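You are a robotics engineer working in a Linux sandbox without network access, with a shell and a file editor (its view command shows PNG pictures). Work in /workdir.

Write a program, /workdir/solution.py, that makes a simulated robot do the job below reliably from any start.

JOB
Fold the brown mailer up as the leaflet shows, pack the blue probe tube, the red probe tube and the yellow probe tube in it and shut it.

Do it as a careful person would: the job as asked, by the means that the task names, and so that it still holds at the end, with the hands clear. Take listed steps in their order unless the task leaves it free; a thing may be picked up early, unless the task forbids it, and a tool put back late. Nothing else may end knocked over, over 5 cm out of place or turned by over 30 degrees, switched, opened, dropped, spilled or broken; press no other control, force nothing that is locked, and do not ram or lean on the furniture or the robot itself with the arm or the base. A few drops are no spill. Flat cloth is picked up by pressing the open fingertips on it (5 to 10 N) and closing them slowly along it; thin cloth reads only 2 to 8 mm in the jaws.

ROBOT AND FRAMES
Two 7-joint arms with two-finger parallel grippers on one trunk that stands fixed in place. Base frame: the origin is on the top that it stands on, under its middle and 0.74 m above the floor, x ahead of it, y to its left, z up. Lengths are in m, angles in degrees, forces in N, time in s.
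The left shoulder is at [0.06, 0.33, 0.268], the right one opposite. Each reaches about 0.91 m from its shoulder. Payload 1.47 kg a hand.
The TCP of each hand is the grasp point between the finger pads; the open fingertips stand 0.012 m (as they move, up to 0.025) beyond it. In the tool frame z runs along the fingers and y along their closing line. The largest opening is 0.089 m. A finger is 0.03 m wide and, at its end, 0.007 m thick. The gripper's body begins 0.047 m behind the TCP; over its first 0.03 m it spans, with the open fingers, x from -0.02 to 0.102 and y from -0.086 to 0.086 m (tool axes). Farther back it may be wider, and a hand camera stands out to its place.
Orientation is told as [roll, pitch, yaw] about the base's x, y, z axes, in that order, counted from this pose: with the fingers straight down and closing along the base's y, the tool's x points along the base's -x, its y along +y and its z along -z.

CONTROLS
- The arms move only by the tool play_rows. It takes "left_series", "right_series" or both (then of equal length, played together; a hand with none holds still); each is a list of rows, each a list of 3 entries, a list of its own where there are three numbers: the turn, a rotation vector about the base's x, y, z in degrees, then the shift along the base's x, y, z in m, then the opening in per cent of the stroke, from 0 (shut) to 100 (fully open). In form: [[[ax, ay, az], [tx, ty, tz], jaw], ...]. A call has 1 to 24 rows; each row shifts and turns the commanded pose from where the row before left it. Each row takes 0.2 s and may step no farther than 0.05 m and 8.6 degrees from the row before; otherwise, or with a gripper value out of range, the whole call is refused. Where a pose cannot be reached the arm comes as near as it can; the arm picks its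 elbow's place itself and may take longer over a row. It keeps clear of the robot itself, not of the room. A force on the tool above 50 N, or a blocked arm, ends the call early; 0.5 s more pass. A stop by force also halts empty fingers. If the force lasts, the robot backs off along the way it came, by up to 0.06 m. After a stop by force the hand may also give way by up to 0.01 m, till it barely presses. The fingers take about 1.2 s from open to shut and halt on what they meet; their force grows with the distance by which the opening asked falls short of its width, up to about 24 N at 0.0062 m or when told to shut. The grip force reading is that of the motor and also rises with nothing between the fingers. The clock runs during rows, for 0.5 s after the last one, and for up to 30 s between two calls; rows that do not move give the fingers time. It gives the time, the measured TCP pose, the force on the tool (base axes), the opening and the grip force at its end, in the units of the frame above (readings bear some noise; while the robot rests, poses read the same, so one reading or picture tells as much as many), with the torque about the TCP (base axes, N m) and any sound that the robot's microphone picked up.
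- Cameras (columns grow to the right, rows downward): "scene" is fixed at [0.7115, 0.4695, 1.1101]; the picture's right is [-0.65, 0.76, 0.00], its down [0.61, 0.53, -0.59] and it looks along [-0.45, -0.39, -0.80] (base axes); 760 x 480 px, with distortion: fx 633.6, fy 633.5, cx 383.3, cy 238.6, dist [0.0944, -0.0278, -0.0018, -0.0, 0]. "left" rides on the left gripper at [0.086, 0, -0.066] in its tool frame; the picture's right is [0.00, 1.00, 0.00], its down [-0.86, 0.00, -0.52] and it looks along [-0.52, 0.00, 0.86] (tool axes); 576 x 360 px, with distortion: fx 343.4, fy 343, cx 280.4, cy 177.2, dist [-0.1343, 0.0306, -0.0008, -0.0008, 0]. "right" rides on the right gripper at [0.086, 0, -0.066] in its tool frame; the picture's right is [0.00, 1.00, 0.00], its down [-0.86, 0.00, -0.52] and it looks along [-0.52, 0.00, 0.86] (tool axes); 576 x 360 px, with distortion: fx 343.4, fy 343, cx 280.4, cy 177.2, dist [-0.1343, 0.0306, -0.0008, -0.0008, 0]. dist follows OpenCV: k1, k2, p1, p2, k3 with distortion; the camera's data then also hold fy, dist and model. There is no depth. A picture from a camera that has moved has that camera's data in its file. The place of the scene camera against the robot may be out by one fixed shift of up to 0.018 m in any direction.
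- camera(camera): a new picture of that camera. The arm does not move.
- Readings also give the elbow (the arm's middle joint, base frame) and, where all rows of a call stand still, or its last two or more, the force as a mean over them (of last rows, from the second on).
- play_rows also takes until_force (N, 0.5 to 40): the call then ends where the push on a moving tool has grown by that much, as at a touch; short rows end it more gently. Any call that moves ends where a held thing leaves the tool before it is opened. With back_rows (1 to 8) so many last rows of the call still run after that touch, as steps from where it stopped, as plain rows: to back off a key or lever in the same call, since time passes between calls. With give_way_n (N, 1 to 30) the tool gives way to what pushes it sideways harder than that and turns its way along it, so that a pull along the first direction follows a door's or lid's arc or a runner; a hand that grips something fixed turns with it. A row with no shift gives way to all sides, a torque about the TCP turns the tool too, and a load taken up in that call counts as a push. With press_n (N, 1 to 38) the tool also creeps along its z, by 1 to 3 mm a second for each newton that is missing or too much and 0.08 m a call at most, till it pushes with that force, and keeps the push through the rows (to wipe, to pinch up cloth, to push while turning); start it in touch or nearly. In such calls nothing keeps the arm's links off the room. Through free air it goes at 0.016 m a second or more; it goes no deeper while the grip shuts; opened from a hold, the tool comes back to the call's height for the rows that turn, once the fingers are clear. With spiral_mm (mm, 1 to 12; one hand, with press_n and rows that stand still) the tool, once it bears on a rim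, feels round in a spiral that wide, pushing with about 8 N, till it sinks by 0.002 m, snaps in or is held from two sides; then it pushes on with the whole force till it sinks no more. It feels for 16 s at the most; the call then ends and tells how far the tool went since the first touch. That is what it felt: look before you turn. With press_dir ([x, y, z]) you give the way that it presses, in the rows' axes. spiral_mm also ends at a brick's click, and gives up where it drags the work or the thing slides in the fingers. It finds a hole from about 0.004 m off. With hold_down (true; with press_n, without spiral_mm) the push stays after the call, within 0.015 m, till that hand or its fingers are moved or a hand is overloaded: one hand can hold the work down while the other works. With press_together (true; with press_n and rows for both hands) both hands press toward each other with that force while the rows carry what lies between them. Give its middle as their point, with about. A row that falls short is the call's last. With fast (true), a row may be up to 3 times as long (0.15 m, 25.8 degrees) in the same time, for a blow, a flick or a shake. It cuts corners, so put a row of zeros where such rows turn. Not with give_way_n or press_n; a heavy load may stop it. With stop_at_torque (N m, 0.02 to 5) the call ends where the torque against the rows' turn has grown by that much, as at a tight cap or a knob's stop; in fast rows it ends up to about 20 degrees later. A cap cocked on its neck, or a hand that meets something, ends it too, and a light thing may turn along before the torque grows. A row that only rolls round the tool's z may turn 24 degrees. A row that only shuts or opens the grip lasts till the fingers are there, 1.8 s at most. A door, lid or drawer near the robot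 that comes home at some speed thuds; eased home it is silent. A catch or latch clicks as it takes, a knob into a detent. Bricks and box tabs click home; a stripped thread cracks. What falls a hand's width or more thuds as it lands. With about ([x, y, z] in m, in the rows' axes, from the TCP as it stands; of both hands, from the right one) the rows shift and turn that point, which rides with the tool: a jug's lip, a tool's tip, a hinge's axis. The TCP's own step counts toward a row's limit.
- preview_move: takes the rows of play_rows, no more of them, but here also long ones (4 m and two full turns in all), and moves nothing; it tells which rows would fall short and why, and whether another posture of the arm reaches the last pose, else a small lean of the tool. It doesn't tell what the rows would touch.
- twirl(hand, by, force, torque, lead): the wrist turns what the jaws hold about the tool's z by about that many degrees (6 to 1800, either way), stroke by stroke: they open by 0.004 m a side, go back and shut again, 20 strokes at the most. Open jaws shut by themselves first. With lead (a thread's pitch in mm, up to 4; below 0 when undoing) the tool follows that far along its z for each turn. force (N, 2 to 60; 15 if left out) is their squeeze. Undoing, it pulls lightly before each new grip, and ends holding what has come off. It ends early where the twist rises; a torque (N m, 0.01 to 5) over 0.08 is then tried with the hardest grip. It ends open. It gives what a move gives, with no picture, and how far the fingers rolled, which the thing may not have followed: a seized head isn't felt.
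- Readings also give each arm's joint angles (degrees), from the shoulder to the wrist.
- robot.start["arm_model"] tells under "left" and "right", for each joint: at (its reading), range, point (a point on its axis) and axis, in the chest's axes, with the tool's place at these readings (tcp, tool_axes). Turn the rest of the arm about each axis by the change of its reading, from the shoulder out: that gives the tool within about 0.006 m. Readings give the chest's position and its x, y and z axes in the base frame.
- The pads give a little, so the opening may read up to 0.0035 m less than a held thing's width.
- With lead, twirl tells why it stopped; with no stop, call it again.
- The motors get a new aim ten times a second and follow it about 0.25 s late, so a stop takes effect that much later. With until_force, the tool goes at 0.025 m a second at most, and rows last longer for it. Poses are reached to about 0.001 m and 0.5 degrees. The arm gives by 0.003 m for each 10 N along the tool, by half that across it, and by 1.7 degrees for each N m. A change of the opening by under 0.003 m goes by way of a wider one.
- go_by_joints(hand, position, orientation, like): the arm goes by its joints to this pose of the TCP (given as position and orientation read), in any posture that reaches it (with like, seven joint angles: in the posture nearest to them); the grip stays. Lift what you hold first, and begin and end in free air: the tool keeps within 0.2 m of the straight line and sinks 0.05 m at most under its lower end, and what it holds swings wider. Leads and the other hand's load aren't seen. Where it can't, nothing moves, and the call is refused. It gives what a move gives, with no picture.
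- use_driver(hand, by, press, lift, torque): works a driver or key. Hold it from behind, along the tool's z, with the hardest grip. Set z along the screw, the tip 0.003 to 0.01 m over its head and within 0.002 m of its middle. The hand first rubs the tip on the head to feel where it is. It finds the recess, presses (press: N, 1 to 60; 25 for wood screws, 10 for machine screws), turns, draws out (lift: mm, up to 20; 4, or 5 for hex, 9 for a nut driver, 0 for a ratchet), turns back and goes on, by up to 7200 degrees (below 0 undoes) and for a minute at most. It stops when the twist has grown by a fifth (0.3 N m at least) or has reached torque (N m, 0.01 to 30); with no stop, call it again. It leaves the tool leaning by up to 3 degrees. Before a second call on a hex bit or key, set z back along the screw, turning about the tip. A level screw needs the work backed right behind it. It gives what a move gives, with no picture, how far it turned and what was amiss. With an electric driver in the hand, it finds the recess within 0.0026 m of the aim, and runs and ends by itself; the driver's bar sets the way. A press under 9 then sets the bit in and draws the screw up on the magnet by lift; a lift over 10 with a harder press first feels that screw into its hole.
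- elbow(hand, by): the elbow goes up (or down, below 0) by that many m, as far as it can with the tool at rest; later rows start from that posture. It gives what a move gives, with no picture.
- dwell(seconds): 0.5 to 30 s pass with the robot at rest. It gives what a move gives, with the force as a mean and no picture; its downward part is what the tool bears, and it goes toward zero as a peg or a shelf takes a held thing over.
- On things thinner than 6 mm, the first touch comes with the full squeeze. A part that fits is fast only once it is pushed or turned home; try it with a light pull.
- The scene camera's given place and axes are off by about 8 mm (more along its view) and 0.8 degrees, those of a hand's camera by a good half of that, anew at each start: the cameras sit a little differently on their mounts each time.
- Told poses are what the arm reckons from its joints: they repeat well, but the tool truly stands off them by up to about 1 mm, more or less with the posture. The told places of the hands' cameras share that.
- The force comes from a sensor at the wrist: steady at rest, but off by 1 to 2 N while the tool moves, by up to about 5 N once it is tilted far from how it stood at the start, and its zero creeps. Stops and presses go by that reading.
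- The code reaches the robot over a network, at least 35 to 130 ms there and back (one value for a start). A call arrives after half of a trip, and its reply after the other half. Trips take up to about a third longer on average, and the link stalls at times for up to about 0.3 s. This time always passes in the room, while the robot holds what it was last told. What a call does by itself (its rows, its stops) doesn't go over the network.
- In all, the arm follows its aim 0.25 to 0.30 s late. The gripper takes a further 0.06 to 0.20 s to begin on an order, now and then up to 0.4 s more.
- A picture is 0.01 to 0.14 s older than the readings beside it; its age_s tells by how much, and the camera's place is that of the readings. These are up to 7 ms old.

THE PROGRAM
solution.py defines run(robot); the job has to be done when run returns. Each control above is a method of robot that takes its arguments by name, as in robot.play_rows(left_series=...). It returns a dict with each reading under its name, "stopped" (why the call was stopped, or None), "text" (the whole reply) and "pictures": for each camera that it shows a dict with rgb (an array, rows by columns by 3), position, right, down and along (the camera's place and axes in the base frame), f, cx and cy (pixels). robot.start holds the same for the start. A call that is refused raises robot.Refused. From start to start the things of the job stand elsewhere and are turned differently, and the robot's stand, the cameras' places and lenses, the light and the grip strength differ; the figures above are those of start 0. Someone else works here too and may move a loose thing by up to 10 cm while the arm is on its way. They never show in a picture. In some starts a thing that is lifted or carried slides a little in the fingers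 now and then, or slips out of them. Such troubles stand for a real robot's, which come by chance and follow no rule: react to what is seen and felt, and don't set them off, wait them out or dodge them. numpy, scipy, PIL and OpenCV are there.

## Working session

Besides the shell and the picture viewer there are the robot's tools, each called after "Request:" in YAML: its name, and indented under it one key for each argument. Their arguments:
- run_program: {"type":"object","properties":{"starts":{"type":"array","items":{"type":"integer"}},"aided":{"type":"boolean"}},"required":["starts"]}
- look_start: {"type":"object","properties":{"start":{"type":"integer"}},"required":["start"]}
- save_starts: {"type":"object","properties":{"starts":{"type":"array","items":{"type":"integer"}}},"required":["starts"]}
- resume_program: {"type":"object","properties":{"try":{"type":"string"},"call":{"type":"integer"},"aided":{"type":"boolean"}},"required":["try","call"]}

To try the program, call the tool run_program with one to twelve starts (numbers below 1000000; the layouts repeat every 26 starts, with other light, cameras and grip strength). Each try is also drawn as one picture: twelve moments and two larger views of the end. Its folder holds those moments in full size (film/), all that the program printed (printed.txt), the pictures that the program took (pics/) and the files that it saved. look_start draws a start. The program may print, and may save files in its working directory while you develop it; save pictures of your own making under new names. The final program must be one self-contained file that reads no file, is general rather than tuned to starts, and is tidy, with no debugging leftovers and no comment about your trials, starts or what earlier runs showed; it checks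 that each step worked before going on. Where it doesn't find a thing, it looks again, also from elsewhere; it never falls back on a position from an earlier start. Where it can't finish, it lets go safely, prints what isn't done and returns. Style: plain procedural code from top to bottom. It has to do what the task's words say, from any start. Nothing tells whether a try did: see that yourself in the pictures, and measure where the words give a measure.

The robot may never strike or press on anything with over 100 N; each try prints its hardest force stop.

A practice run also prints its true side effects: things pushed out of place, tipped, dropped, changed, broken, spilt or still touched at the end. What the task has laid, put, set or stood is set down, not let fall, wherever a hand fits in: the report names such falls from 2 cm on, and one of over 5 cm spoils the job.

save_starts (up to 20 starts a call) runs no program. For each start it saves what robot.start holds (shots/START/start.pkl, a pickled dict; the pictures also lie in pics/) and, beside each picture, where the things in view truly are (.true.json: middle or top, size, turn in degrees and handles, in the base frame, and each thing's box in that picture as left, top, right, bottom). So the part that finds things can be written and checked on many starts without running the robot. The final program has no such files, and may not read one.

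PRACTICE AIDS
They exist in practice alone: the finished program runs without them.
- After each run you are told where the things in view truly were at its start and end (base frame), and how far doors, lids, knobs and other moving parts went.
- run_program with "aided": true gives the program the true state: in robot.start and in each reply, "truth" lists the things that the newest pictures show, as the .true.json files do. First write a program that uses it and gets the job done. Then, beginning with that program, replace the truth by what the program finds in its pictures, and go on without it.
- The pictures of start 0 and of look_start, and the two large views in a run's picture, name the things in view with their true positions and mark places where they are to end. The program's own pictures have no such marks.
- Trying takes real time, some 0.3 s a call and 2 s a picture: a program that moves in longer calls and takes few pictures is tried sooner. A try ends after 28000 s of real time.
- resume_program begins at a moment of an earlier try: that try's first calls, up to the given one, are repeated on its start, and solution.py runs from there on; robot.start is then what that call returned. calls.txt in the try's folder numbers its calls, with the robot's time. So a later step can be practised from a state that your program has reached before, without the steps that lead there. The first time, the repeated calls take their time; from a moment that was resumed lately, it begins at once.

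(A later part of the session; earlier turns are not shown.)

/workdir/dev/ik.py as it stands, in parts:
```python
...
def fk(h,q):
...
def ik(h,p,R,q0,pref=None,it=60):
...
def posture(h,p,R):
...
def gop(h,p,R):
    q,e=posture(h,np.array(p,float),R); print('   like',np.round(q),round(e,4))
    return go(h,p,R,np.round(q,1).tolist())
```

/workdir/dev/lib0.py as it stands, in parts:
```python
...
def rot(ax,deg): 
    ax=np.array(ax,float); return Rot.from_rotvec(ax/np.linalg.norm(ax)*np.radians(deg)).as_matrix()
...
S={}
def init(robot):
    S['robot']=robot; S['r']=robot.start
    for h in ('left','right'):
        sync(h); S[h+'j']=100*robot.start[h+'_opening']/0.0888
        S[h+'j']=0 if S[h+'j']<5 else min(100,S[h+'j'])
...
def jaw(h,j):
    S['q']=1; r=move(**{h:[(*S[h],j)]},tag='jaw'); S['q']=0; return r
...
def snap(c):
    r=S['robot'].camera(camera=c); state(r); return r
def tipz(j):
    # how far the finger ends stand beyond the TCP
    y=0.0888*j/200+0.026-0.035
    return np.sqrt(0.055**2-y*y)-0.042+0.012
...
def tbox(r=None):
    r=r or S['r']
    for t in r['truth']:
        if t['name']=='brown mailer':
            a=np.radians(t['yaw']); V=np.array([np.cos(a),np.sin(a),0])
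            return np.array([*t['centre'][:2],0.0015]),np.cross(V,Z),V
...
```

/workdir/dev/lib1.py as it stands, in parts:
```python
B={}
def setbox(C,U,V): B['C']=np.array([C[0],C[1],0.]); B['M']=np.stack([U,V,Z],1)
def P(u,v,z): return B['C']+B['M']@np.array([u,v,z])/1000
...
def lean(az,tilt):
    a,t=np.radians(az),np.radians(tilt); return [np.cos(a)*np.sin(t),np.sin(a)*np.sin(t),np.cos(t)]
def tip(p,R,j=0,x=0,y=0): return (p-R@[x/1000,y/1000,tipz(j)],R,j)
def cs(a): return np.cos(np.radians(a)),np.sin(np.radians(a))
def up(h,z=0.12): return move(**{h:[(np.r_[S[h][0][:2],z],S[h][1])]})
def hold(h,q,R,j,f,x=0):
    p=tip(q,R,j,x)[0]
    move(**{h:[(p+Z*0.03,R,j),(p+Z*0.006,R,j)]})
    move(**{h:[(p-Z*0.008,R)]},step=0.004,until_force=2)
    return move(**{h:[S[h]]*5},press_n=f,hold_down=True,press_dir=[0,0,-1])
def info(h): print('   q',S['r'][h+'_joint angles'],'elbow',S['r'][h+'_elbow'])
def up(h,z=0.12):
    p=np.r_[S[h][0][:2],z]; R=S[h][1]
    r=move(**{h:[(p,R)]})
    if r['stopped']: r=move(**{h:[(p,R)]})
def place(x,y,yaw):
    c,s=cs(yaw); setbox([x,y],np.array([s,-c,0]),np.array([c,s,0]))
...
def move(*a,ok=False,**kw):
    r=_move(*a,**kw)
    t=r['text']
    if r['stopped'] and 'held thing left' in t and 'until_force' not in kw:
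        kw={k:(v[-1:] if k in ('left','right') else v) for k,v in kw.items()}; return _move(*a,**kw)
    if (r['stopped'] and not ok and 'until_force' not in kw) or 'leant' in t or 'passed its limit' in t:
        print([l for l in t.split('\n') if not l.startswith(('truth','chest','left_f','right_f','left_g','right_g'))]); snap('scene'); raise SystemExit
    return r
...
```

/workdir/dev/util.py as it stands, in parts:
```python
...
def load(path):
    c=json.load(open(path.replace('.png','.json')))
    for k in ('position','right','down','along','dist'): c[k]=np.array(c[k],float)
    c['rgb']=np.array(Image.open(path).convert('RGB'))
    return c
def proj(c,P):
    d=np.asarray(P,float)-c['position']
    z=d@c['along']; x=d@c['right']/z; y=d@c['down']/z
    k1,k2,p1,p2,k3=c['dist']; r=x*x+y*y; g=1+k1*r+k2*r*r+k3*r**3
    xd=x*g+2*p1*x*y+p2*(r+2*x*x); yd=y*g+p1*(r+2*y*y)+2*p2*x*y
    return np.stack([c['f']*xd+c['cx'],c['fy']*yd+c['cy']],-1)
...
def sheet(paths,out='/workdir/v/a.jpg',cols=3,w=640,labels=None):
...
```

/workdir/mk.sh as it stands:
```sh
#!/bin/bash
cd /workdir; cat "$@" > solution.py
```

View /workdir/v/a.jpg

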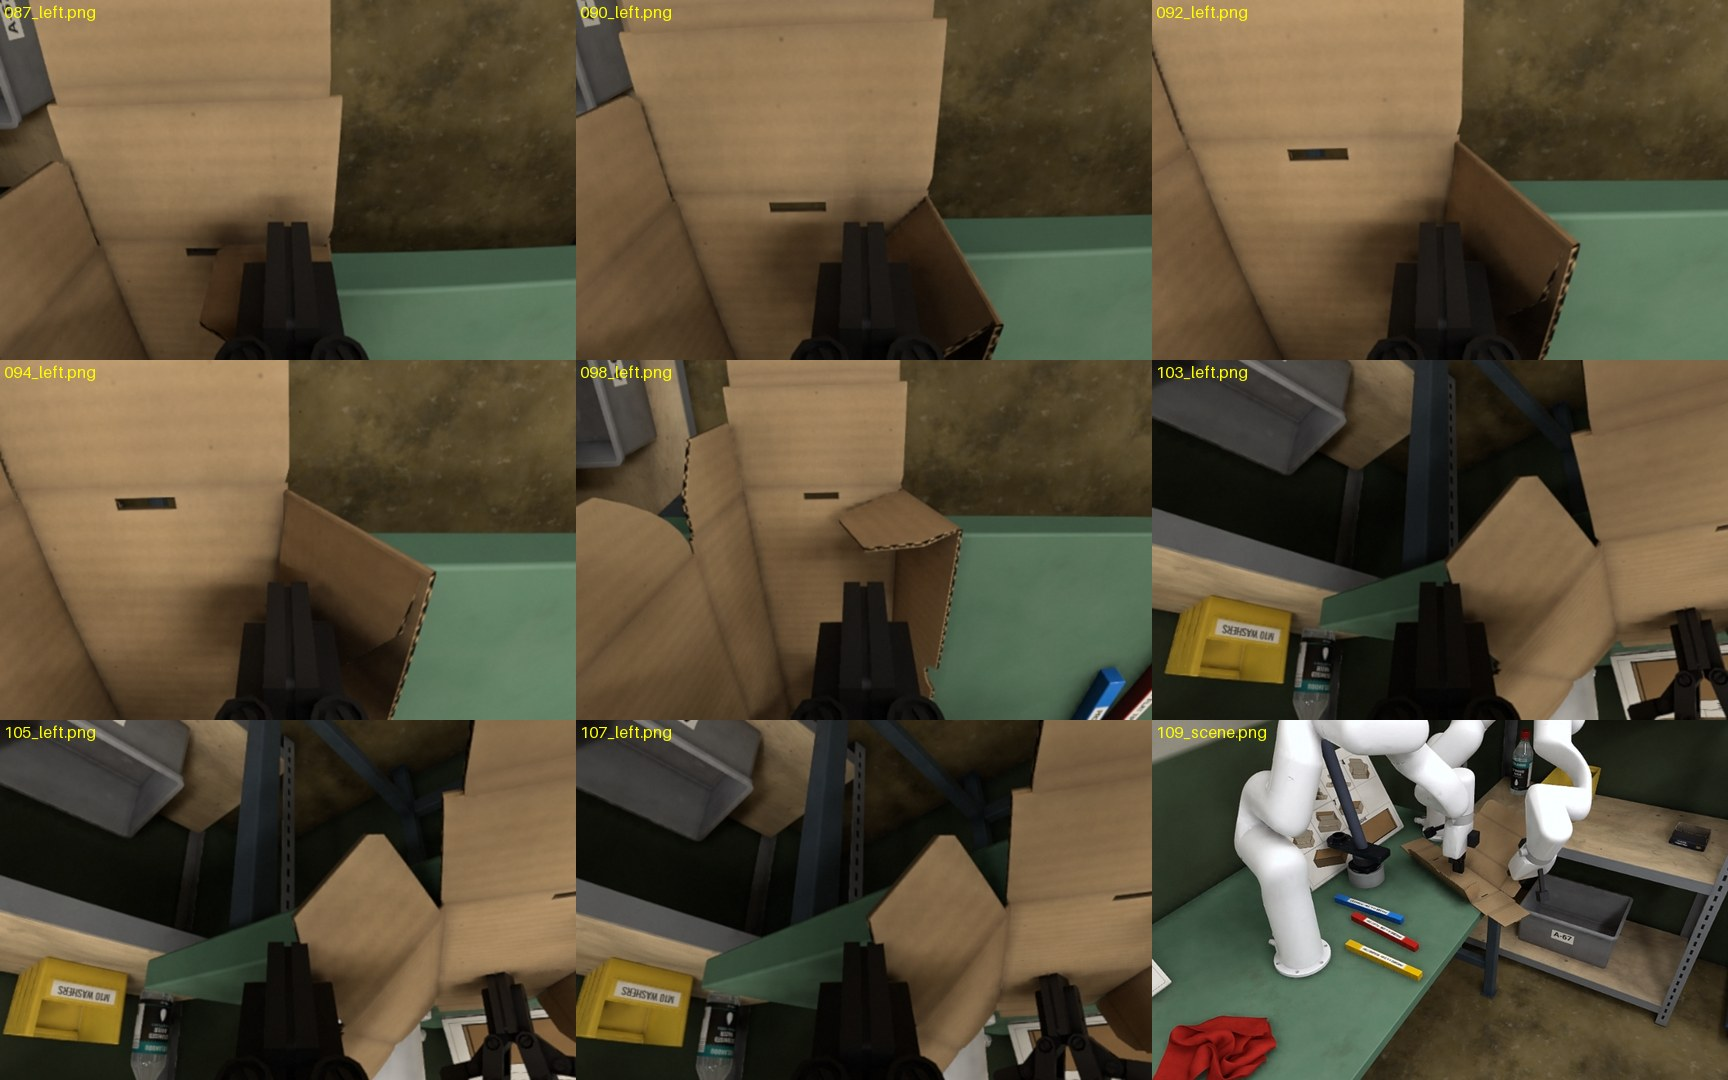

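View /workdir/start0/pics/000_scene.png

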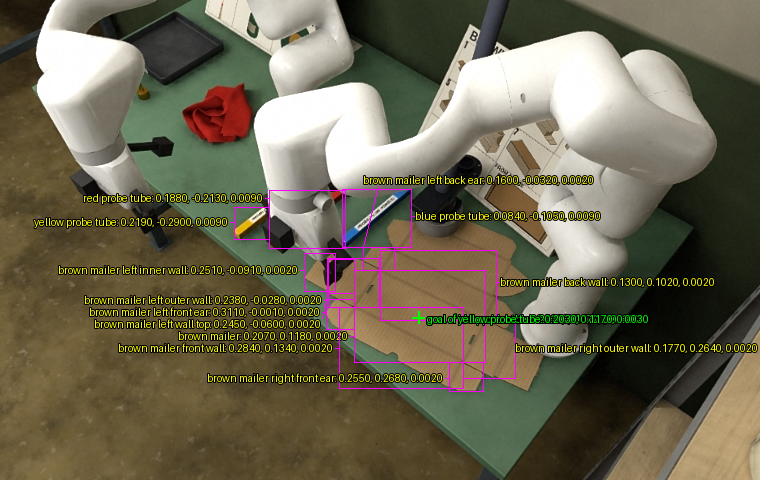

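```bash
cd /workdir; python3 - <<'E'
import json
t=json.load(open('shots/5/pics/000_scene.true.json'))
for x in (t if isinstance(t,list) else t.get('things',t)):
    print(json.dumps(x)[:420])
E
cd dev; python3 -c "
from util import *
import glob
# flat blank in box frame, from the best hand picture
for s in range(26):
    t=json.load(open(f'../shots/{s}/pics/000_scene.true.json'))
" ; ls ../v
```

```text
{"name": "brown mailer", "centre": [0.27, 0.134, 0.002], "size": [0.238, 0.098, 0.003], "yaw": 90.0, "tilt": 0, "foot_top_z": [0.0, 0.003], "box": [376, 185, 467, 252]}
{"name": "blue probe tube", "centre": [0.093, -0.12, 0.009], "size": [0.204, 0.018, 0.018], "yaw": -179.0, "tilt": 0, "foot_top_z": [0.0, 0.018], "box": [240, 231, 333, 273]}
{"name": "red probe tube", "centre": [0.178, -0.173, 0.009], "size": [0.204, 0.018, 0.018], "yaw": 173.0, "tilt": 0, "foot_top_z": [0.0, 0.018], "box": [262, 255, 352, 310]}
{"name": "yellow probe tube", "centre": [0.231, -0.255, 0.009], "size": [0.204, 0.018, 0.018], "yaw": 178.0, "tilt": 0, "foot_top_z": [0.0, 0.018], "box": [255, 292, 357, 349]}
{"name": "brown mailer front wall", "centre": [0.348, 0.133, 0.002], "moves": "turns", "axis": [0.0, -1.0, 0.0], "pivot": [0.319, 0.134, 0.002], "now": -0.0, "shut_open": [90.0, 0.0], "box": [420, 193, 492, 261]}
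{"name": "brown mailer left front ear", "centre": [0.347, -0.004, 0.002], "handles": [[0.343, -0.019, 0.002]], "moves": "turns", "axis": [-1.0, 0.0, 0.0], "pivot": [0.349, 0.018, 0.002], "now": -0.0, "shut_open": [90.0, 0.0], "box": [412, 251, 446, 271]}
{"name": "brown mailer right front ear", "centre": [0.347, 0.271, 0.002], "handles": [[0.344, 0.286, 0.002]], "moves": "turns", "axis": [1.0, 0.0, 0.0], "pivot": [0.349, 0.249, 0.002], "now": -0.0, "shut_open": [90.0, 0.0], "box": [468, 184, 493, 199]}
{"name": "brown mailer left outer wall", "centre": [0.27, -0.015, 0.002], "moves": "turns", "axis": [-1.0, 0.0, 0.0], "pivot": [0.27, 0.014, 0.002], "now": -0.0, "shut_open": [90.0, 0.0], "box": [360, 237, 419, 270]}
{"name": "brown mailer left wall top", "centre": [0.27, -0.048, 0.002], "moves": "turns", "axis": [-1.0, 0.0, 0.0], "pivot": [0.27, -0.045, 0.002], "now": 0.0, "shut_open": [90.0, 0.0], "box": [361, 254, 404, 271]}
{"name": "brown mailer left inner wall", "centre": [0.27, -0.08, 0.002], "handles": [[0.27, -0.102, 0.002]], "moves": "turns", "axis": [-1.0, 0.0, 0.0], "pivot": [0.27, -0.052, 0.002], "now": 0.0, "shut_open": [90.0, 0.0], "box": [347, 255, 402, 288]}
{"name": "brown mailer right outer wall", "centre": [0.27, 0.283, 0.002], "moves": "turns", "axis": [1.0, 0.0, 0.0], "pivot": [0.27, 0.253, 0.002], "now": -0.0, "shut_open": [90.0, 0.0], "box": [443, 170, 478, 192]}
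{"name": "brown mailer back wall", "centre": [0.191, 0.134, 0.002], "moves": "turns", "axis": [0.0, 1.0, 0.0], "pivot": [0.221, 0.134, 0.002], "now": -0.0, "shut_open": [90.0, 0.0], "box": [352, 221, 382, 236]}
{"name": "brown mailer left back ear", "centre": [0.193, -0.004, 0.002], "handles": [[0.197, -0.019, 0.002]], "moves": "turns", "axis": [-1.0, 0.0, 0.0], "pivot": [0.191, 0.018, 0.002], "now": 0.0, "shut_open": [90.0, 0.0], "box": [348, 228, 375, 248]}
{"name": "brown mailer right wall top", "centre": [0.27, 0.315, 0.002], "moves": "turns", "axis": [1.0, 0.0, 0.0], "pivot": [0.27, 0.312, 0.002], "now": 0.0, "shut_open": [90.0, 0.0], "box": [440, 167, 477, 179]}
{"name": "brown mailer right inner wall", "centre": [0.27, 0.347, 0.002], "handles": [[0.27, 0.369, 0.002]], "moves": "turns", "axis": [1.0, 0.0, 0.0], "pivot": [0.27, 0.319, 0.002], "now": 0.0, "shut_open": [90.0, 0.0], "box": [441, 157, 485, 178]}
{"name": "brown mailer lid", "centre": [0.115, 0.134, 0.002], "moves": "turns", "axis": [0.0, 1.0, 0.0], "pivot": [0.162, 0.134, 0.002], "now": -0.0, "shut_open": [90.0, 0.0], "box": [316, 172, 361, 226]}
a.jpg
b.jpg
m0.jpg
m1.jpg
m2.jpg
o002.jpg
o010.jpg
```

```bash
cd /workdir/dev; cat > wing.py <<'E'
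from util import *
best=[]
for s in range(26):
    T=[]
    for cam in('scene','left','right'):
        T+=json.load(open(f'../shots/{s}/pics/000_{cam}.true.json'))
    m=[t for t in T if t['name']=='brown mailer'][0]
    a=np.radians(m['yaw']); V=np.array([np.cos(a),np.sin(a),0]); U=np.cross(V,[0,0,1.]); C=np.array([*m['centre'][:2],0.003])
    for cam in('left','right'):
        c=load(f'../shots/{s}/pics/000_{cam}.png')
        for sv in(1,-1):
            q=C+U*-0.155+V*sv*0.135
            uv=proj(c,q)
            if 60<uv[0]<516 and 40<uv[1]<230 and (q-c['position'])@c['along']>0: best.append((np.linalg.norm(q-c['position']),s,cam,sv,c,C,U,V))
best.sort(key=lambda b:b[0]); print([(round(b[0],2),)+b[1:4] for b in best[:10]])
ims=[]
for d,s,cam,sv,c,C,U,V in best[:4]:
    us=np.arange(-270,-30,0.33); vs=np.arange(190,50,-0.33)
    Vv,Uu=np.meshgrid(vs,us,indexing='ij')
    uv=proj(c,C+Uu[...,None]*U/1000+sv*Vv[...,None]*V/1000).astype(np.float32)
    im=cv2.remap(c['rgb'],uv[...,0],uv[...,1],cv2.INTER_CUBIC)
    for u in range(-260,-30,20): cv2.line(im,(int((u+270)/.33),0),(int((u+270)/.33),8),(255,255,0),1); cv2.putText(im,str(u),(int((u+270)/.33)-15,22),0,0.35,(255,255,0))
    for v in range(60,190,20): cv2.line(im,(0,int((190-v)/.33)),(8,int((190-v)/.33)),(255,255,0),1); cv2.putText(im,str(v),(10,int((190-v)/.33)+4),0,0.35,(255,255,0))
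    ims.append(im)
sheet(ims,cols=2,w=727)
E
python3 wing.py
```

```text
Traceback (most recent call last):
  File "/workdir/dev/wing.py", line 7, in <module>
    m=[t for t in T if t['name']=='brown mailer'][0]
                       ~^^^^^^^^
TypeError: string indices must be integers, not 'str'
```

View /workdir/v/a.jpg

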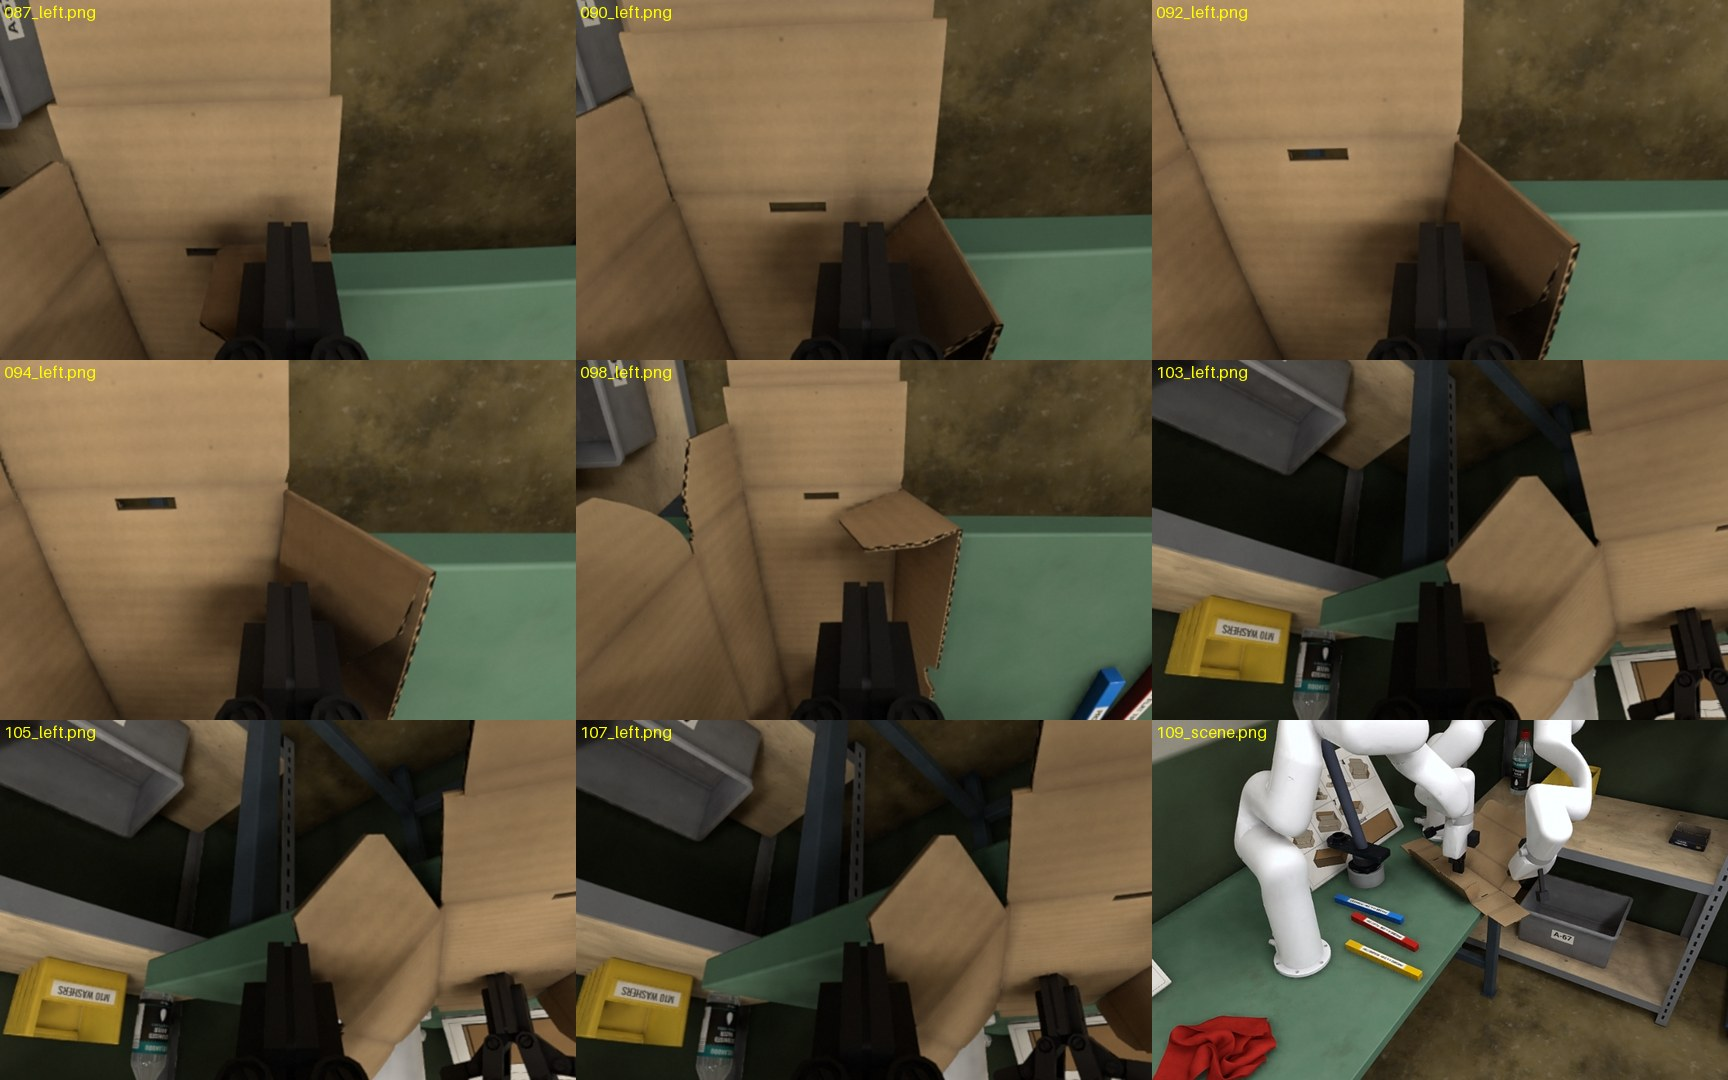

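```bash
cd /workdir/dev; sed -i "s/_{cam}.true.json'))/_{cam}.true.json'))['things']/" wing.py; python3 wing.py
```

```text
[]Traceback (most recent call last):
  File "/workdir/dev/wing.py", line 25, in <module>
    sheet(ims,cols=2,w=727)
    ~~~~~^^^^^^^^^^^^^^^^^^
  File "/workdir/dev/util.py", line 21, in sheet
    h=int(w*ims[0].height/ims[0].width); rows=(len(ims)+cols-1)//cols
            ~~~^^^
IndexError: list index out of range
```

```bash
cd /workdir/dev; cat > model.py <<'E'
import numpy as np, cv2, sys
exec(open('/workdir/dev/lib0.py').read()); exec(open('/workdir/dev/ik.py').read()); exec(open('/workdir/dev/lib1.py').read())
from PIL import Image
# panels: name -> (parent, hinge point, hinge axis, polygon in flat coordinates)
def panels():
    D={'floor':(None,None,None,[(-49,-119),(49,-119),(49,119),(-49,119)])}
    D['fw']=('floor',(49,0),(0,-1),[(49,-116),(107.5,-116),(107.5,116),(49,116)])
    D['bw']=('floor',(-49,0),(0,1),[(-49,-116),(-108,-116),(-108,116),(-49,116)])
    D['lid']=('bw',(-108,0),(0,1),[(-108,-108.5),(-203,-108.5),(-203,108.5),(-108,108.5)])
    D['tuck']=('lid',(-203,0),(0,1),[(-203,-104.5),(-245,-104.5),(-256,-92),(-256,92),(-245,104.5),(-203,104.5)])
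    for s,n in((1,'+'),(-1,'-')):
        f=lambda L:[(u,s*v) for u,v in L]
        D['fe'+n]=('fw',(0,s*116),(s,0),f([(52,116),(105,116),(105,138),(90,161.5),(52,161.5)]))
        D['be'+n]=('bw',(0,s*116),(s,0),f([(-52,116),(-105,116),(-105,138),(-90,161.5),(-52,161.5)]))
        D['ow'+n]=('floor',(0,s*119),(s,0),f([(-51,119),(51,119),(51,178),(-51,178)]))
        D['wt'+n]=('ow'+n,(0,s*178),(s,0),f([(-47,178),(47,178),(47,185),(-47,185)]))
        D['iw'+n]=('wt'+n,(0,s*185),(s,0),f([(-47,185),(47,185),(44,243.5),(9,246),(-9,246),(-44,243.5)]))
        D['wg'+n]=('lid',(0,s*108.5),(s,0),f([(-110,108.5),(-125,140),(-155,160),(-180,160),(-195,140),(-201,108.5)]))
    return D
PAN=panels()
def poses(A):
    X={}
    for n,(par,h,ax,poly) in PAN.items():
        if par is None: X[n]=(np.eye(3),np.zeros(3)); continue
        R,t=X[par]; M=rot([*ax,0],A.get(n,0)+1e-9); p=np.array([*h,1.5])
        X[n]=(R@M,t+R@(p-M@p))
    return X
def boxpts(x0,x1,y0,y1,z0,z1,d=4):
    g=lambda a,b:np.linspace(a,b,max(2,int(abs(b-a)/d)+1))
    Q=np.stack(np.meshgrid(g(x0,x1),g(y0,y1),g(z0,z1),indexing='ij'),-1)
    m=np.ones(Q.shape[:3],bool); m[1:-1,1:-1,1:-1]=False
    return Q[m]
def gripper(j):
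    w=88.8*j/200; t=tipz(j)*1000; G={}
    both=lambda Q:np.r_[Q,Q*[1,-1,1]]
    G['tip']=both(boxpts(-16,16,w,w+7,t-10,t,2))
    G['fing']=both(boxpts(-16,16,w,w+13,t-42,t-10,3))
    k=50+36*j/100
    G['link']=both(np.concatenate([boxpts(-16,16,w*(1-a)+5*a,w+13+(k-w-13)*a,t-42-13*a,t-42-13*a-1) for a in np.linspace(0,1,5)]+[boxpts(-16,16,w,k,t-55,-47)]))
    G['body']=np.r_[boxpts(-23,23,-51,51,-47,-77),boxpts(-35,35,-51,51,-77,-150,6),boxpts(-50,-25,-17,17,-80,-120),boxpts(-40,40,-40,40,-150,-200,8)]
    G['cam']=np.r_[boxpts(70,105,-20,20,-60,-100),boxpts(35,70,-8,8,-80,-100)]
    return G
def pdist(Q,poly):
    poly=np.array(poly,float); d=np.full(len(Q),1e9); ins=np.zeros(len(Q),bool)
    for a,b in zip(poly,np.roll(poly,-1,0)):
        e=b-a; s=np.clip((Q[:,:2]-a)@e/(e@e),0,1); d=np.minimum(d,np.linalg.norm(Q[:,:2]-a-s[:,None]*e,axis=1))
        ins^=((a[1]>Q[:,1])!=(b[1]>Q[:,1]))&(Q[:,0]<a[0]+(Q[:,1]-a[1])*e[0]/(e[1]+1e-12))
    return np.hypot(np.where(ins,0,d),Q[:,2]-1.5)-1.5
def clear(pose,A,lim=12):
    p,R,j=pose; X=poses(A); out={}
    for g,Q in gripper(j).items():
        Q=(Q@R.T+(p-B['C'])*1000)@B['M']
        for n,(M,t) in X.items():
            d=pdist((Q-t)@M,PAN[n][3]).min()
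            if d<lim and d<out.get(n,(99,))[0]+(3 if g not in('tip','fing') and out.get(n,(0,''))[1] in('tip','fing') else 0): out[n]=(round(float(d)),g)
    return ' '.join(f'{n}:{d}{g}' for n,(d,g) in out.items())
def draw(items,out='/workdir/v/b.jpg',cols=4):
    ims=[]
    for poses_,A in items:
        X=poses(A); im=np.full((300,3*300,3),255,np.uint8)
        for k,(ax,ay,o) in enumerate(((1,2,(60,280)),(0,2,(150,280)),(1,0,(60,150)))):
            f=lambda Q:np.int32(np.c_[Q[:,ax]*0.8+o[0]+300*k,-Q[:,ay]*0.8+o[1]])
            for p,R,j in poses_:
                for g,Q in gripper(j).items():
                    q=f((Q@R.T+(p-B['C'])*1000)@B['M']); q=q[(q[:,0]>=300*k)&(q[:,0]<300*k+300)&(q[:,1]>=0)&(q[:,1]<300)]; im[q[:,1],q[:,0]]=(0,0,0) if g!='cam' else (0,0,255)
            for n,(M,t) in X.items():
                cv2.polylines(im,[f(np.array([(*q,1.5) for q in PAN[n][3]])@M.T+t)],True,(200,100,0))
        ims.append(im)
    while len(ims)%2: ims.append(ims[0]*0+255)
    Image.fromarray(np.vstack([np.hstack(ims[i:i+2]) for i in range(0,len(ims),2)])).save(out)
def flap(R,H,ax,e0,n0,a,rho,j=0):
    # closed finger against the outer face of a flap; H hinge point, e0 flat direction, n0 way it folds
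    Rl=B['M'].T@R
    pts=np.array([[x,y,0] for x in(-16,16) for y in(-7,7)]+[[x,y,-d] for x in(-16,16) for y in(-13,13) for d in (10,24)])@Rl.T
    c,s=cs(a); e=e0*c+n0*s; n=e0*s-n0*c
    k=pts[np.argmin(pts@n)]
    return tip(P(*(H+e*rho+n*(1.5-k@n))),R,0)
E
cat > m1.py <<'E'
from model import *
place(0.265,0.15,0)
def earpose(su,a,R,z,rho,wall=80):
    c,s=cs(wall); n0=np.array([-su*s,0,c]); H=np.array([su*(49+z*c),116,1.5+z*s])
    return flap(R,H,None,np.array([0,1.,0]),n0,a,rho)
it=[]
for a in (-15,0,30,60,90,120,140,160,170):
    az=np.interp(a,[0,90,160],[95,90,65]); t=np.interp(a,[0,90,160],[58,50,40])
    R=T(lean(az,t),lean(az-90,90))
    p=earpose(-1,a,R,24,30); A=dict(fw=82,bw=80); A['be+']=max(a,0)
    print(a,clear(p,A),posture('left',p[0],p[1])[0].round(),fk('left',posture('left',p[0],p[1])[0])[2][3].round(2)); it.append(([p],A))
draw(it[1:])
E
python3 m1.py
```

```text
-15 be+:10fing wg+:8link [  6.  47.   2.  91.  10.  99. -81.] [0.31 0.3  0.43]
0 be+:0fing wg+:11link [  6.  48.   2.  88.  10. 100. -80.] [0.31 0.3  0.42]
30 be+:0tip wg+:9link [  9.  47.   3.  89.  10.  99. -79.] [0.31 0.29 0.43]
60 be+:0tip wg+:11body [ 12.  43.   3.  93.  11.  95. -78.] [0.29 0.28 0.45]
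90 be+:0tip [ 14.  38.   3. 100.  11.  90. -78.] [0.27 0.27 0.47]
120 be+:0tip [ 20.  34.   1. 106.   7.  86. -83.] [0.25 0.26 0.48]
140 be+:0tip [ 23.  30.   1. 110.   4.  82. -86.] [0.24 0.25 0.49]
160 bw:8tip be+:0tip [ 26.  26.   0. 115.   1.  78. -89.] [0.22 0.25 0.51]
170 bw:4tip be+:0tip [ 26.  26.   0. 117.   1.  78. -89.] [0.22 0.25 0.51]
```

View /workdir/v/b.jpg

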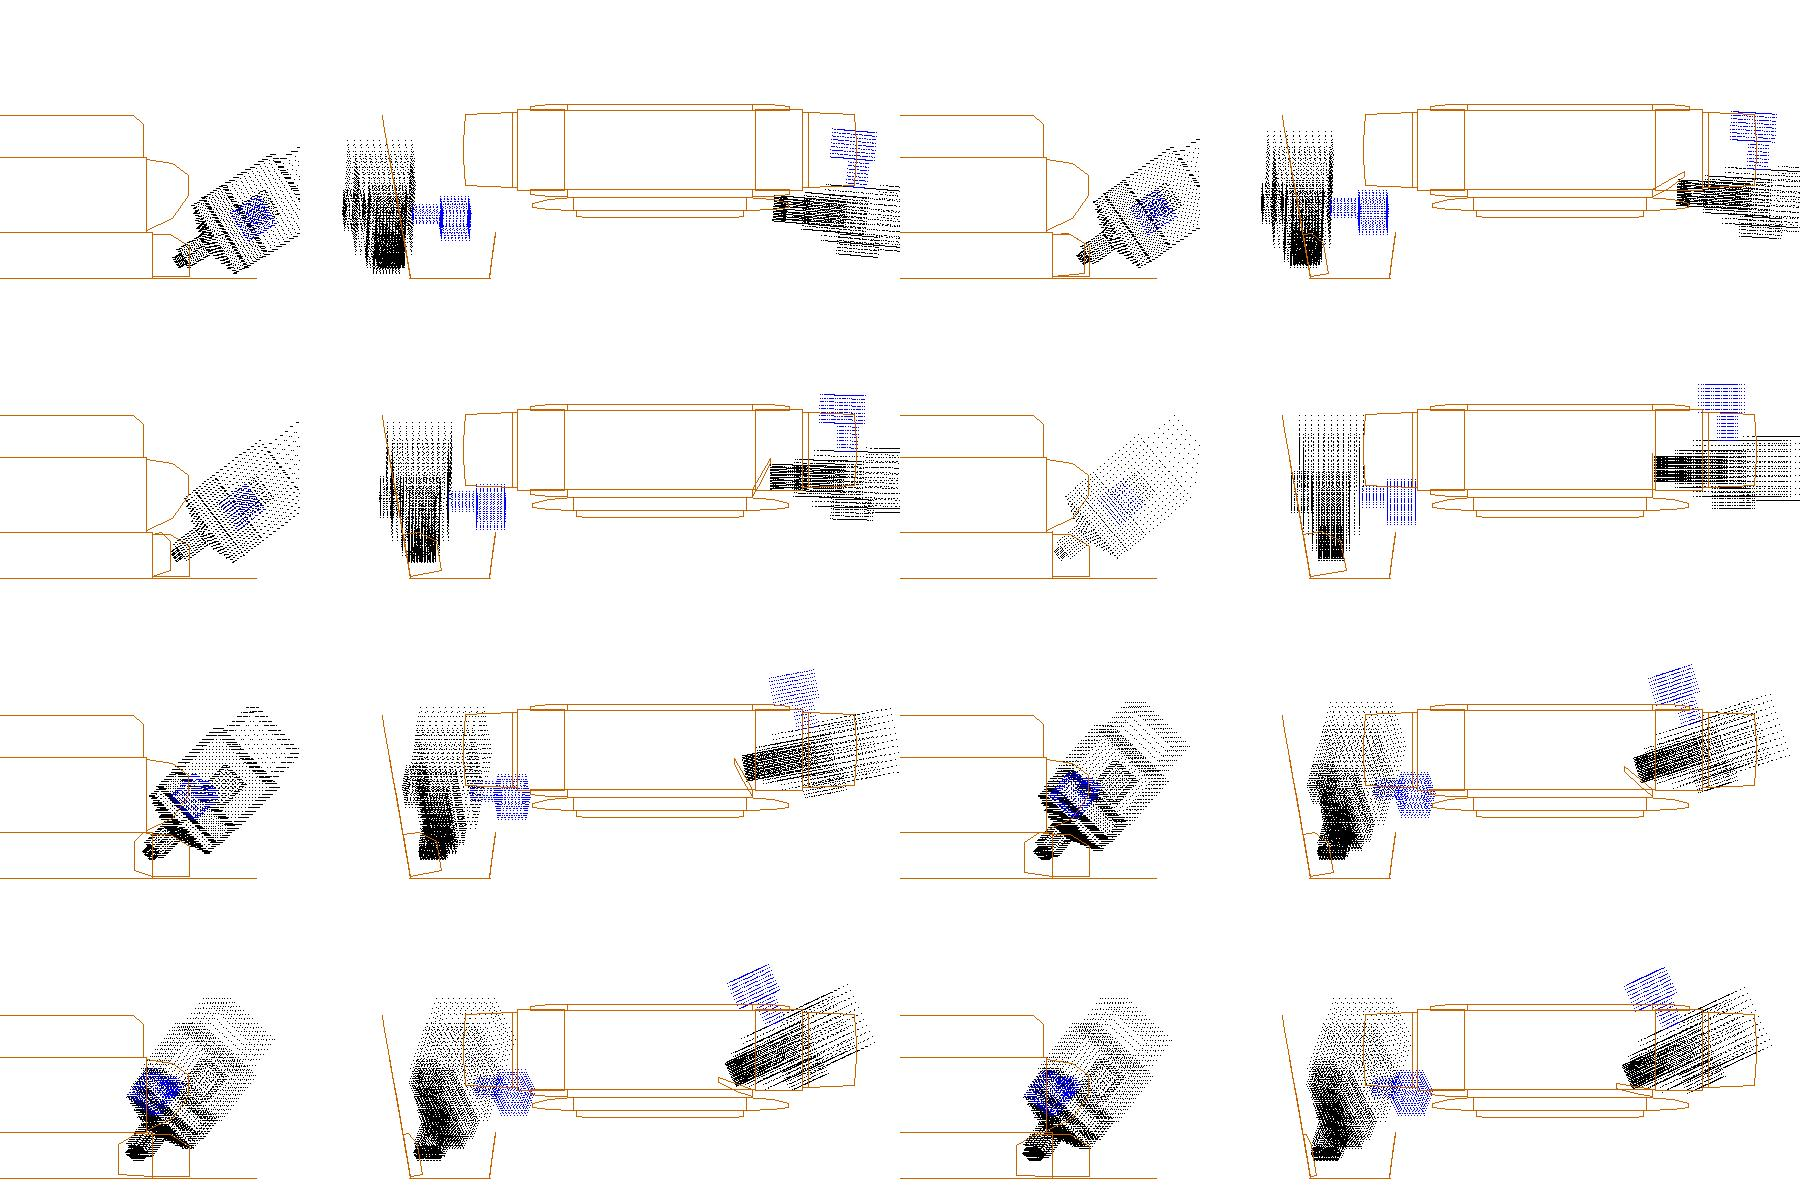

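```bash
cd /workdir/dev; cat > lib2.py <<'E'
def flap(R,H,e0,n0,a,rho):
    Rl=B['M'].T@R
    pts=np.array([[x,y,0] for x in(-16,16) for y in(-7,7)]+[[x,y,-d] for x in(-16,16) for y in(-13,13) for d in (10,24)])@Rl.T
    c,s=cs(a); e=e0*c+n0*s; n=e0*s-n0*c
    k=pts[np.argmin(pts@n)]
    return tip(P(*(H+e*rho+n*(1.5-k@n))),R,0)
def earpose(sv,su,a,wall=81,z=24,rho=30):
    az=90+su*np.interp(a,[0,90,160],[-5,0,25 if su<0 else 12]); t=np.interp(a,[0,90,160],[58,50,40])
    R=T(lean(sv*az,t),lean(sv*(az-90),90))
    c,s=cs(wall)
    return flap(R,np.array([su*(49+z*c),sv*116,1.5+z*s]),np.array([0,sv*1.,0]),np.array([-su*s,0,c]),a,rho)
def rollpose(sv,v,z,t,w,u=8,side=12):
    # (v,z): the end of the inner finger's pad; w: opening in mm
    R=T(rot([0,1,0],side)@lean(sv*90,t),[1,0,0]); j=w/0.888
    y=R[:,1]*np.sign(R[:,1]@B['M'][:,1]*sv)
    return (P(u,sv*v,z)+y*w/2000-R[:,2]*tipz(j),R,j)
def rollway(sv):
    W=[]
    for b in np.linspace(-20,80,11):
        c,s=cs(b); r=np.interp(b,[20,80],[114,98]); W.append((119+r*c,1.5+r*s,np.interp(b,[30,80],[50,32]),45))
    for d in np.linspace(90,180,7):
        c,s=cs(d); W.append((119+36*c+7*s,62+36*s,np.interp(d,[90,150,180],[30,12,8]),45))
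    W+=[(86,48,4,40),(90,36,2,33),(95,26,0,26),(100,20,0,21),(104,16,0,16)]
    return W
E
cat > m1.py <<'E'
from model import *
exec(open('lib2.py').read())
place(0.265,0.15,0)
it=[]
for a in (-15,0,30,60,90,120,140,160):
    p=earpose(1,1,a); A=dict(fw=82,bw=80); A['fe+']=max(a,0); A['be+']=92
    print(a,clear(p,A,15))
Rh=T(lean(0,10),[1,0,0]); h=tip(P(10,-60,3),Rh,0)
print('hold',clear(h,dict(fw=90,bw=90),20),posture('right',h[0],h[1]))
for w in rollway(1):
    p=rollpose(1,*w); A=dict(fw=88,bw=88); A['fe+']=A['be+']=90
    v,z=w[:2]
    if v>127: A['ow+']=max(0,np.degrees(np.arctan2(z,v-119))+5)
    else:
        A['ow+']=90; d=np.degrees(np.arctan2(z-62,v-119))%360-90; A['wt+']=min(90,d); A['iw+']=max(0,d-90)
    q=posture('left',p[0],p[1]); print(np.round(w),clear(p,A,15),q[0].round(),round(q[1],4)); it.append(([p,h],A))
draw([it[i] for i in (0,2,6,11,14,17,19,22)])
E
python3 m1.py
```

```text
-15 fe+:11fing
0 fe+:1fing ow+:14tip
30 fe+:0tip iw+:12link
60 fe+:0tip
90 fw:13tip fe+:0tip be+:14tip
120 fw:14tip fe+:0tip be+:10tip
140 fw:13tip fe+:0tip be+:10fing
160 fw:8tip fe+:-1tip be+:14fing
hold floor:-1tip fw:9body fe-:12body (array([ 68.90146356,  19.44790219,   3.40265563, 133.37459714,
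         6.35810471,  17.79435358, 156.12149302]), np.float64(6.562644315058746e-06))
[226. -37.  50.  45.] iw+:3link [ 18.  85.   3.  29.   5. 116. -74.] 0.0002
[231. -18.  50.  45.] iw+:-1fing [ 18.  90.   6.  17.   3. 124. -73.] 0.0015
[233.   2.  50.  45.] iw+:-1fing [ 17.  82.   5.  27.   3. 121. -73.] 0.0012
[231.  21.  50.  45.] iw+:-1fing [ 17.  78.   3.  32.   5. 120. -74.] 0.0001
[226.  40.  50.  45.] iw+:-1fing [ 18.  72.   3.  40.   6. 118. -74.] 0.0001
[215.  57.  50.  45.] iw+:-1fing [ 18.  65.   2.  50.   6. 115. -74.] 0.0
[202.  71.  46.  45.] iw+:0fing [ 19.  55.   2.  64.   6. 108. -74.] 0.0
[187.  83.  43.  45.] iw+:-1fing [ 20.  47.   1.  76.   5. 101. -73.] 0.0
[171.  91.  39.  45.] iw+:-1fing [ 21.  39.   1.  86.   5.  96. -72.] 0.0
[153.  96.  36.  45.] iw+:-1fing [ 23.  32.   1.  94.   4.  90. -71.] 0.0
[136.  98.  32.  45.] iw+:-1fing [ 25.  26.   1. 103.   4.  85. -69.] 0.0
[126.  98.  30.  45.] iw+:-1fing [ 26.  23.   1. 107.   3.  82. -68.] 0.0
[116.  97.  26.  45.] iw+:-1fing [ 27.  18.   0. 113.   2.  76. -66.] 0.0
[107.  93.  21.  45.] iw+:-1fing [ 29.  14.   0. 119.   0.  71. -63.] 0.0
[98. 87. 16. 45.] iw+:-1fing [ 31.  10.  -0. 125.  -2.  65. -60.] 0.0
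[91. 80. 12. 45.] iw+:-1tip [ 33.   6.  -0. 131.  -4.  60. -56.] 0.0
[86. 71. 10. 45.] fe+:13tip ow+:9tip wt+:9tip iw+:-1tip [ 34.   5.  -0. 134.  -5.  56. -54.] 0.0
[83. 62.  8. 45.] fe+:10tip ow+:7tip wt+:8tip iw+:-1tip [ 35.   5.  -1. 137.  -7.  53. -52.] 0.0
[86 48  4 40] fe+:8tip be+:9tip ow+:5tip wt+:6fing iw+:-1tip [ 36.   4.  -1. 140. -10.  47. -48.] 0.0
[90 36  2 33] fe+:5tip be+:6tip ow+:2tip wt+:3fing iw+:-1tip [ 37.   4.  -2. 142. -12.  43. -45.] 0.0
[95 26  0 26] fe+:6link be+:4fing ow+:2link iw+:-1fing wt+:2link [ 38.   5.  -2. 143. -15.  40. -42.] 0.0
[100  20   0  21] floor:14tip fe+:3link be+:4fing ow+:-1link iw+:-1fing wt+:-1link [ 38.   6.  -2. 143. -15.  39. -42.] 0.0
[104  16   0  16] floor:10tip fe+:2link be+:3fing ow+:-1link iw+:-1fing wt+:-1link [ 38.   7.  -3. 143. -15.  38. -42.] 0.0
```

View /workdir/v/b.jpg

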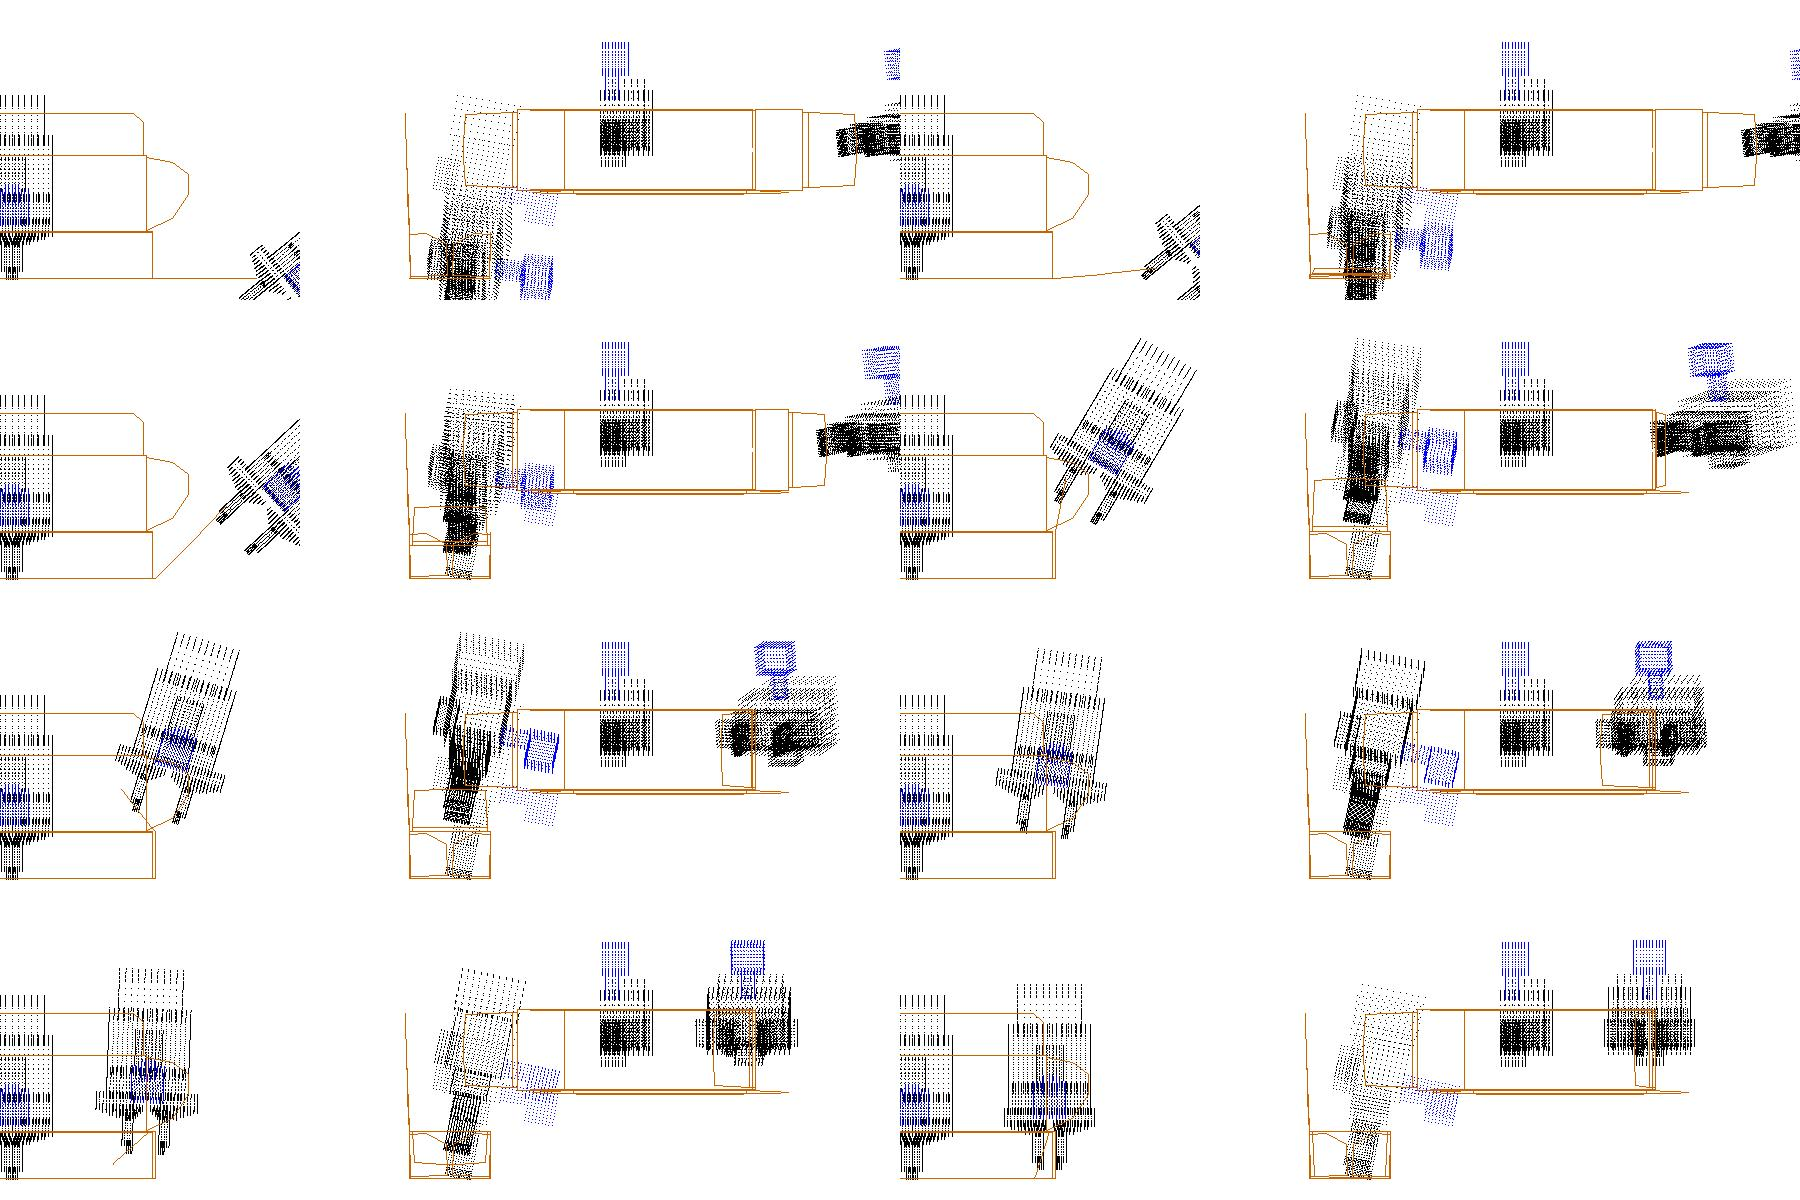

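```bash
cd /workdir; cat > dev/e12.py <<'E'
def ear(sv,su,top=160):
    p=earpose(sv,su,-15)
    move(left=[(p[0]-p[1][:,2]*0.05+Z*0.05,p[1],0),(p[0]-p[1][:,2]*0.05,p[1],0),p]); snap('left')
    for a0,a1 in ((-10,90),(90,top)):
        move(left=[earpose(sv,su,a) for a in np.linspace(a0,a1,10)]); snap('left')
    S['robot'].dwell(seconds=3)
    p=earpose(sv,su,90)
    move(left=[earpose(sv,su,a) for a in np.linspace(top,90,6)]+[(p[0]-p[1][:,2]*0.05+Z*0.03,p[1])]); snap('left')
def run(robot):
    init(robot); S['q']=1
    setbox(*tbox(snap('scene')))
    Rh=T(lean(0,10),[1,0,0])
    gop('right',P(25,-60,130),Rh); jaw('right',0)
    p=earpose(1,-1,-15)
    gop('left',p[0]-p[1][:,2]*0.06+Z*0.1,p[1]); snap('left')
    hold('right',P(10,-60,3),Rh,0,20); setbox(*tbox(snap('scene')))
    ear(1,-1); ear(1,1); setbox(*tbox(snap('scene')))
    W=rollway(1); W=[rollpose(1,w[0],w[1],min(w[2],42),w[3]) for w in W]
    p=W[0]
    move(left=[(P(8,270,70),p[1],p[2]),(P(8,275,0),p[1],p[2]),p]); info('left')
    for a,b in ((1,6),(6,11),(11,15),(15,18),(18,20),(20,22),(22,23)):
        move(left=W[a:b],step=0.01); snap('left')
    S['q']=0
    move(left=[rollpose(1,110,16,0,11)[:2]+(0,)]*3); snap('left'); snap('scene')
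    jaw('left',30); up('left',0.15); snap('left'); snap('scene')
E
./mk.sh dev/lib0.py dev/ik.py dev/lib1.py dev/lib2.py dev/e12.py
```

```text
(no output)
```

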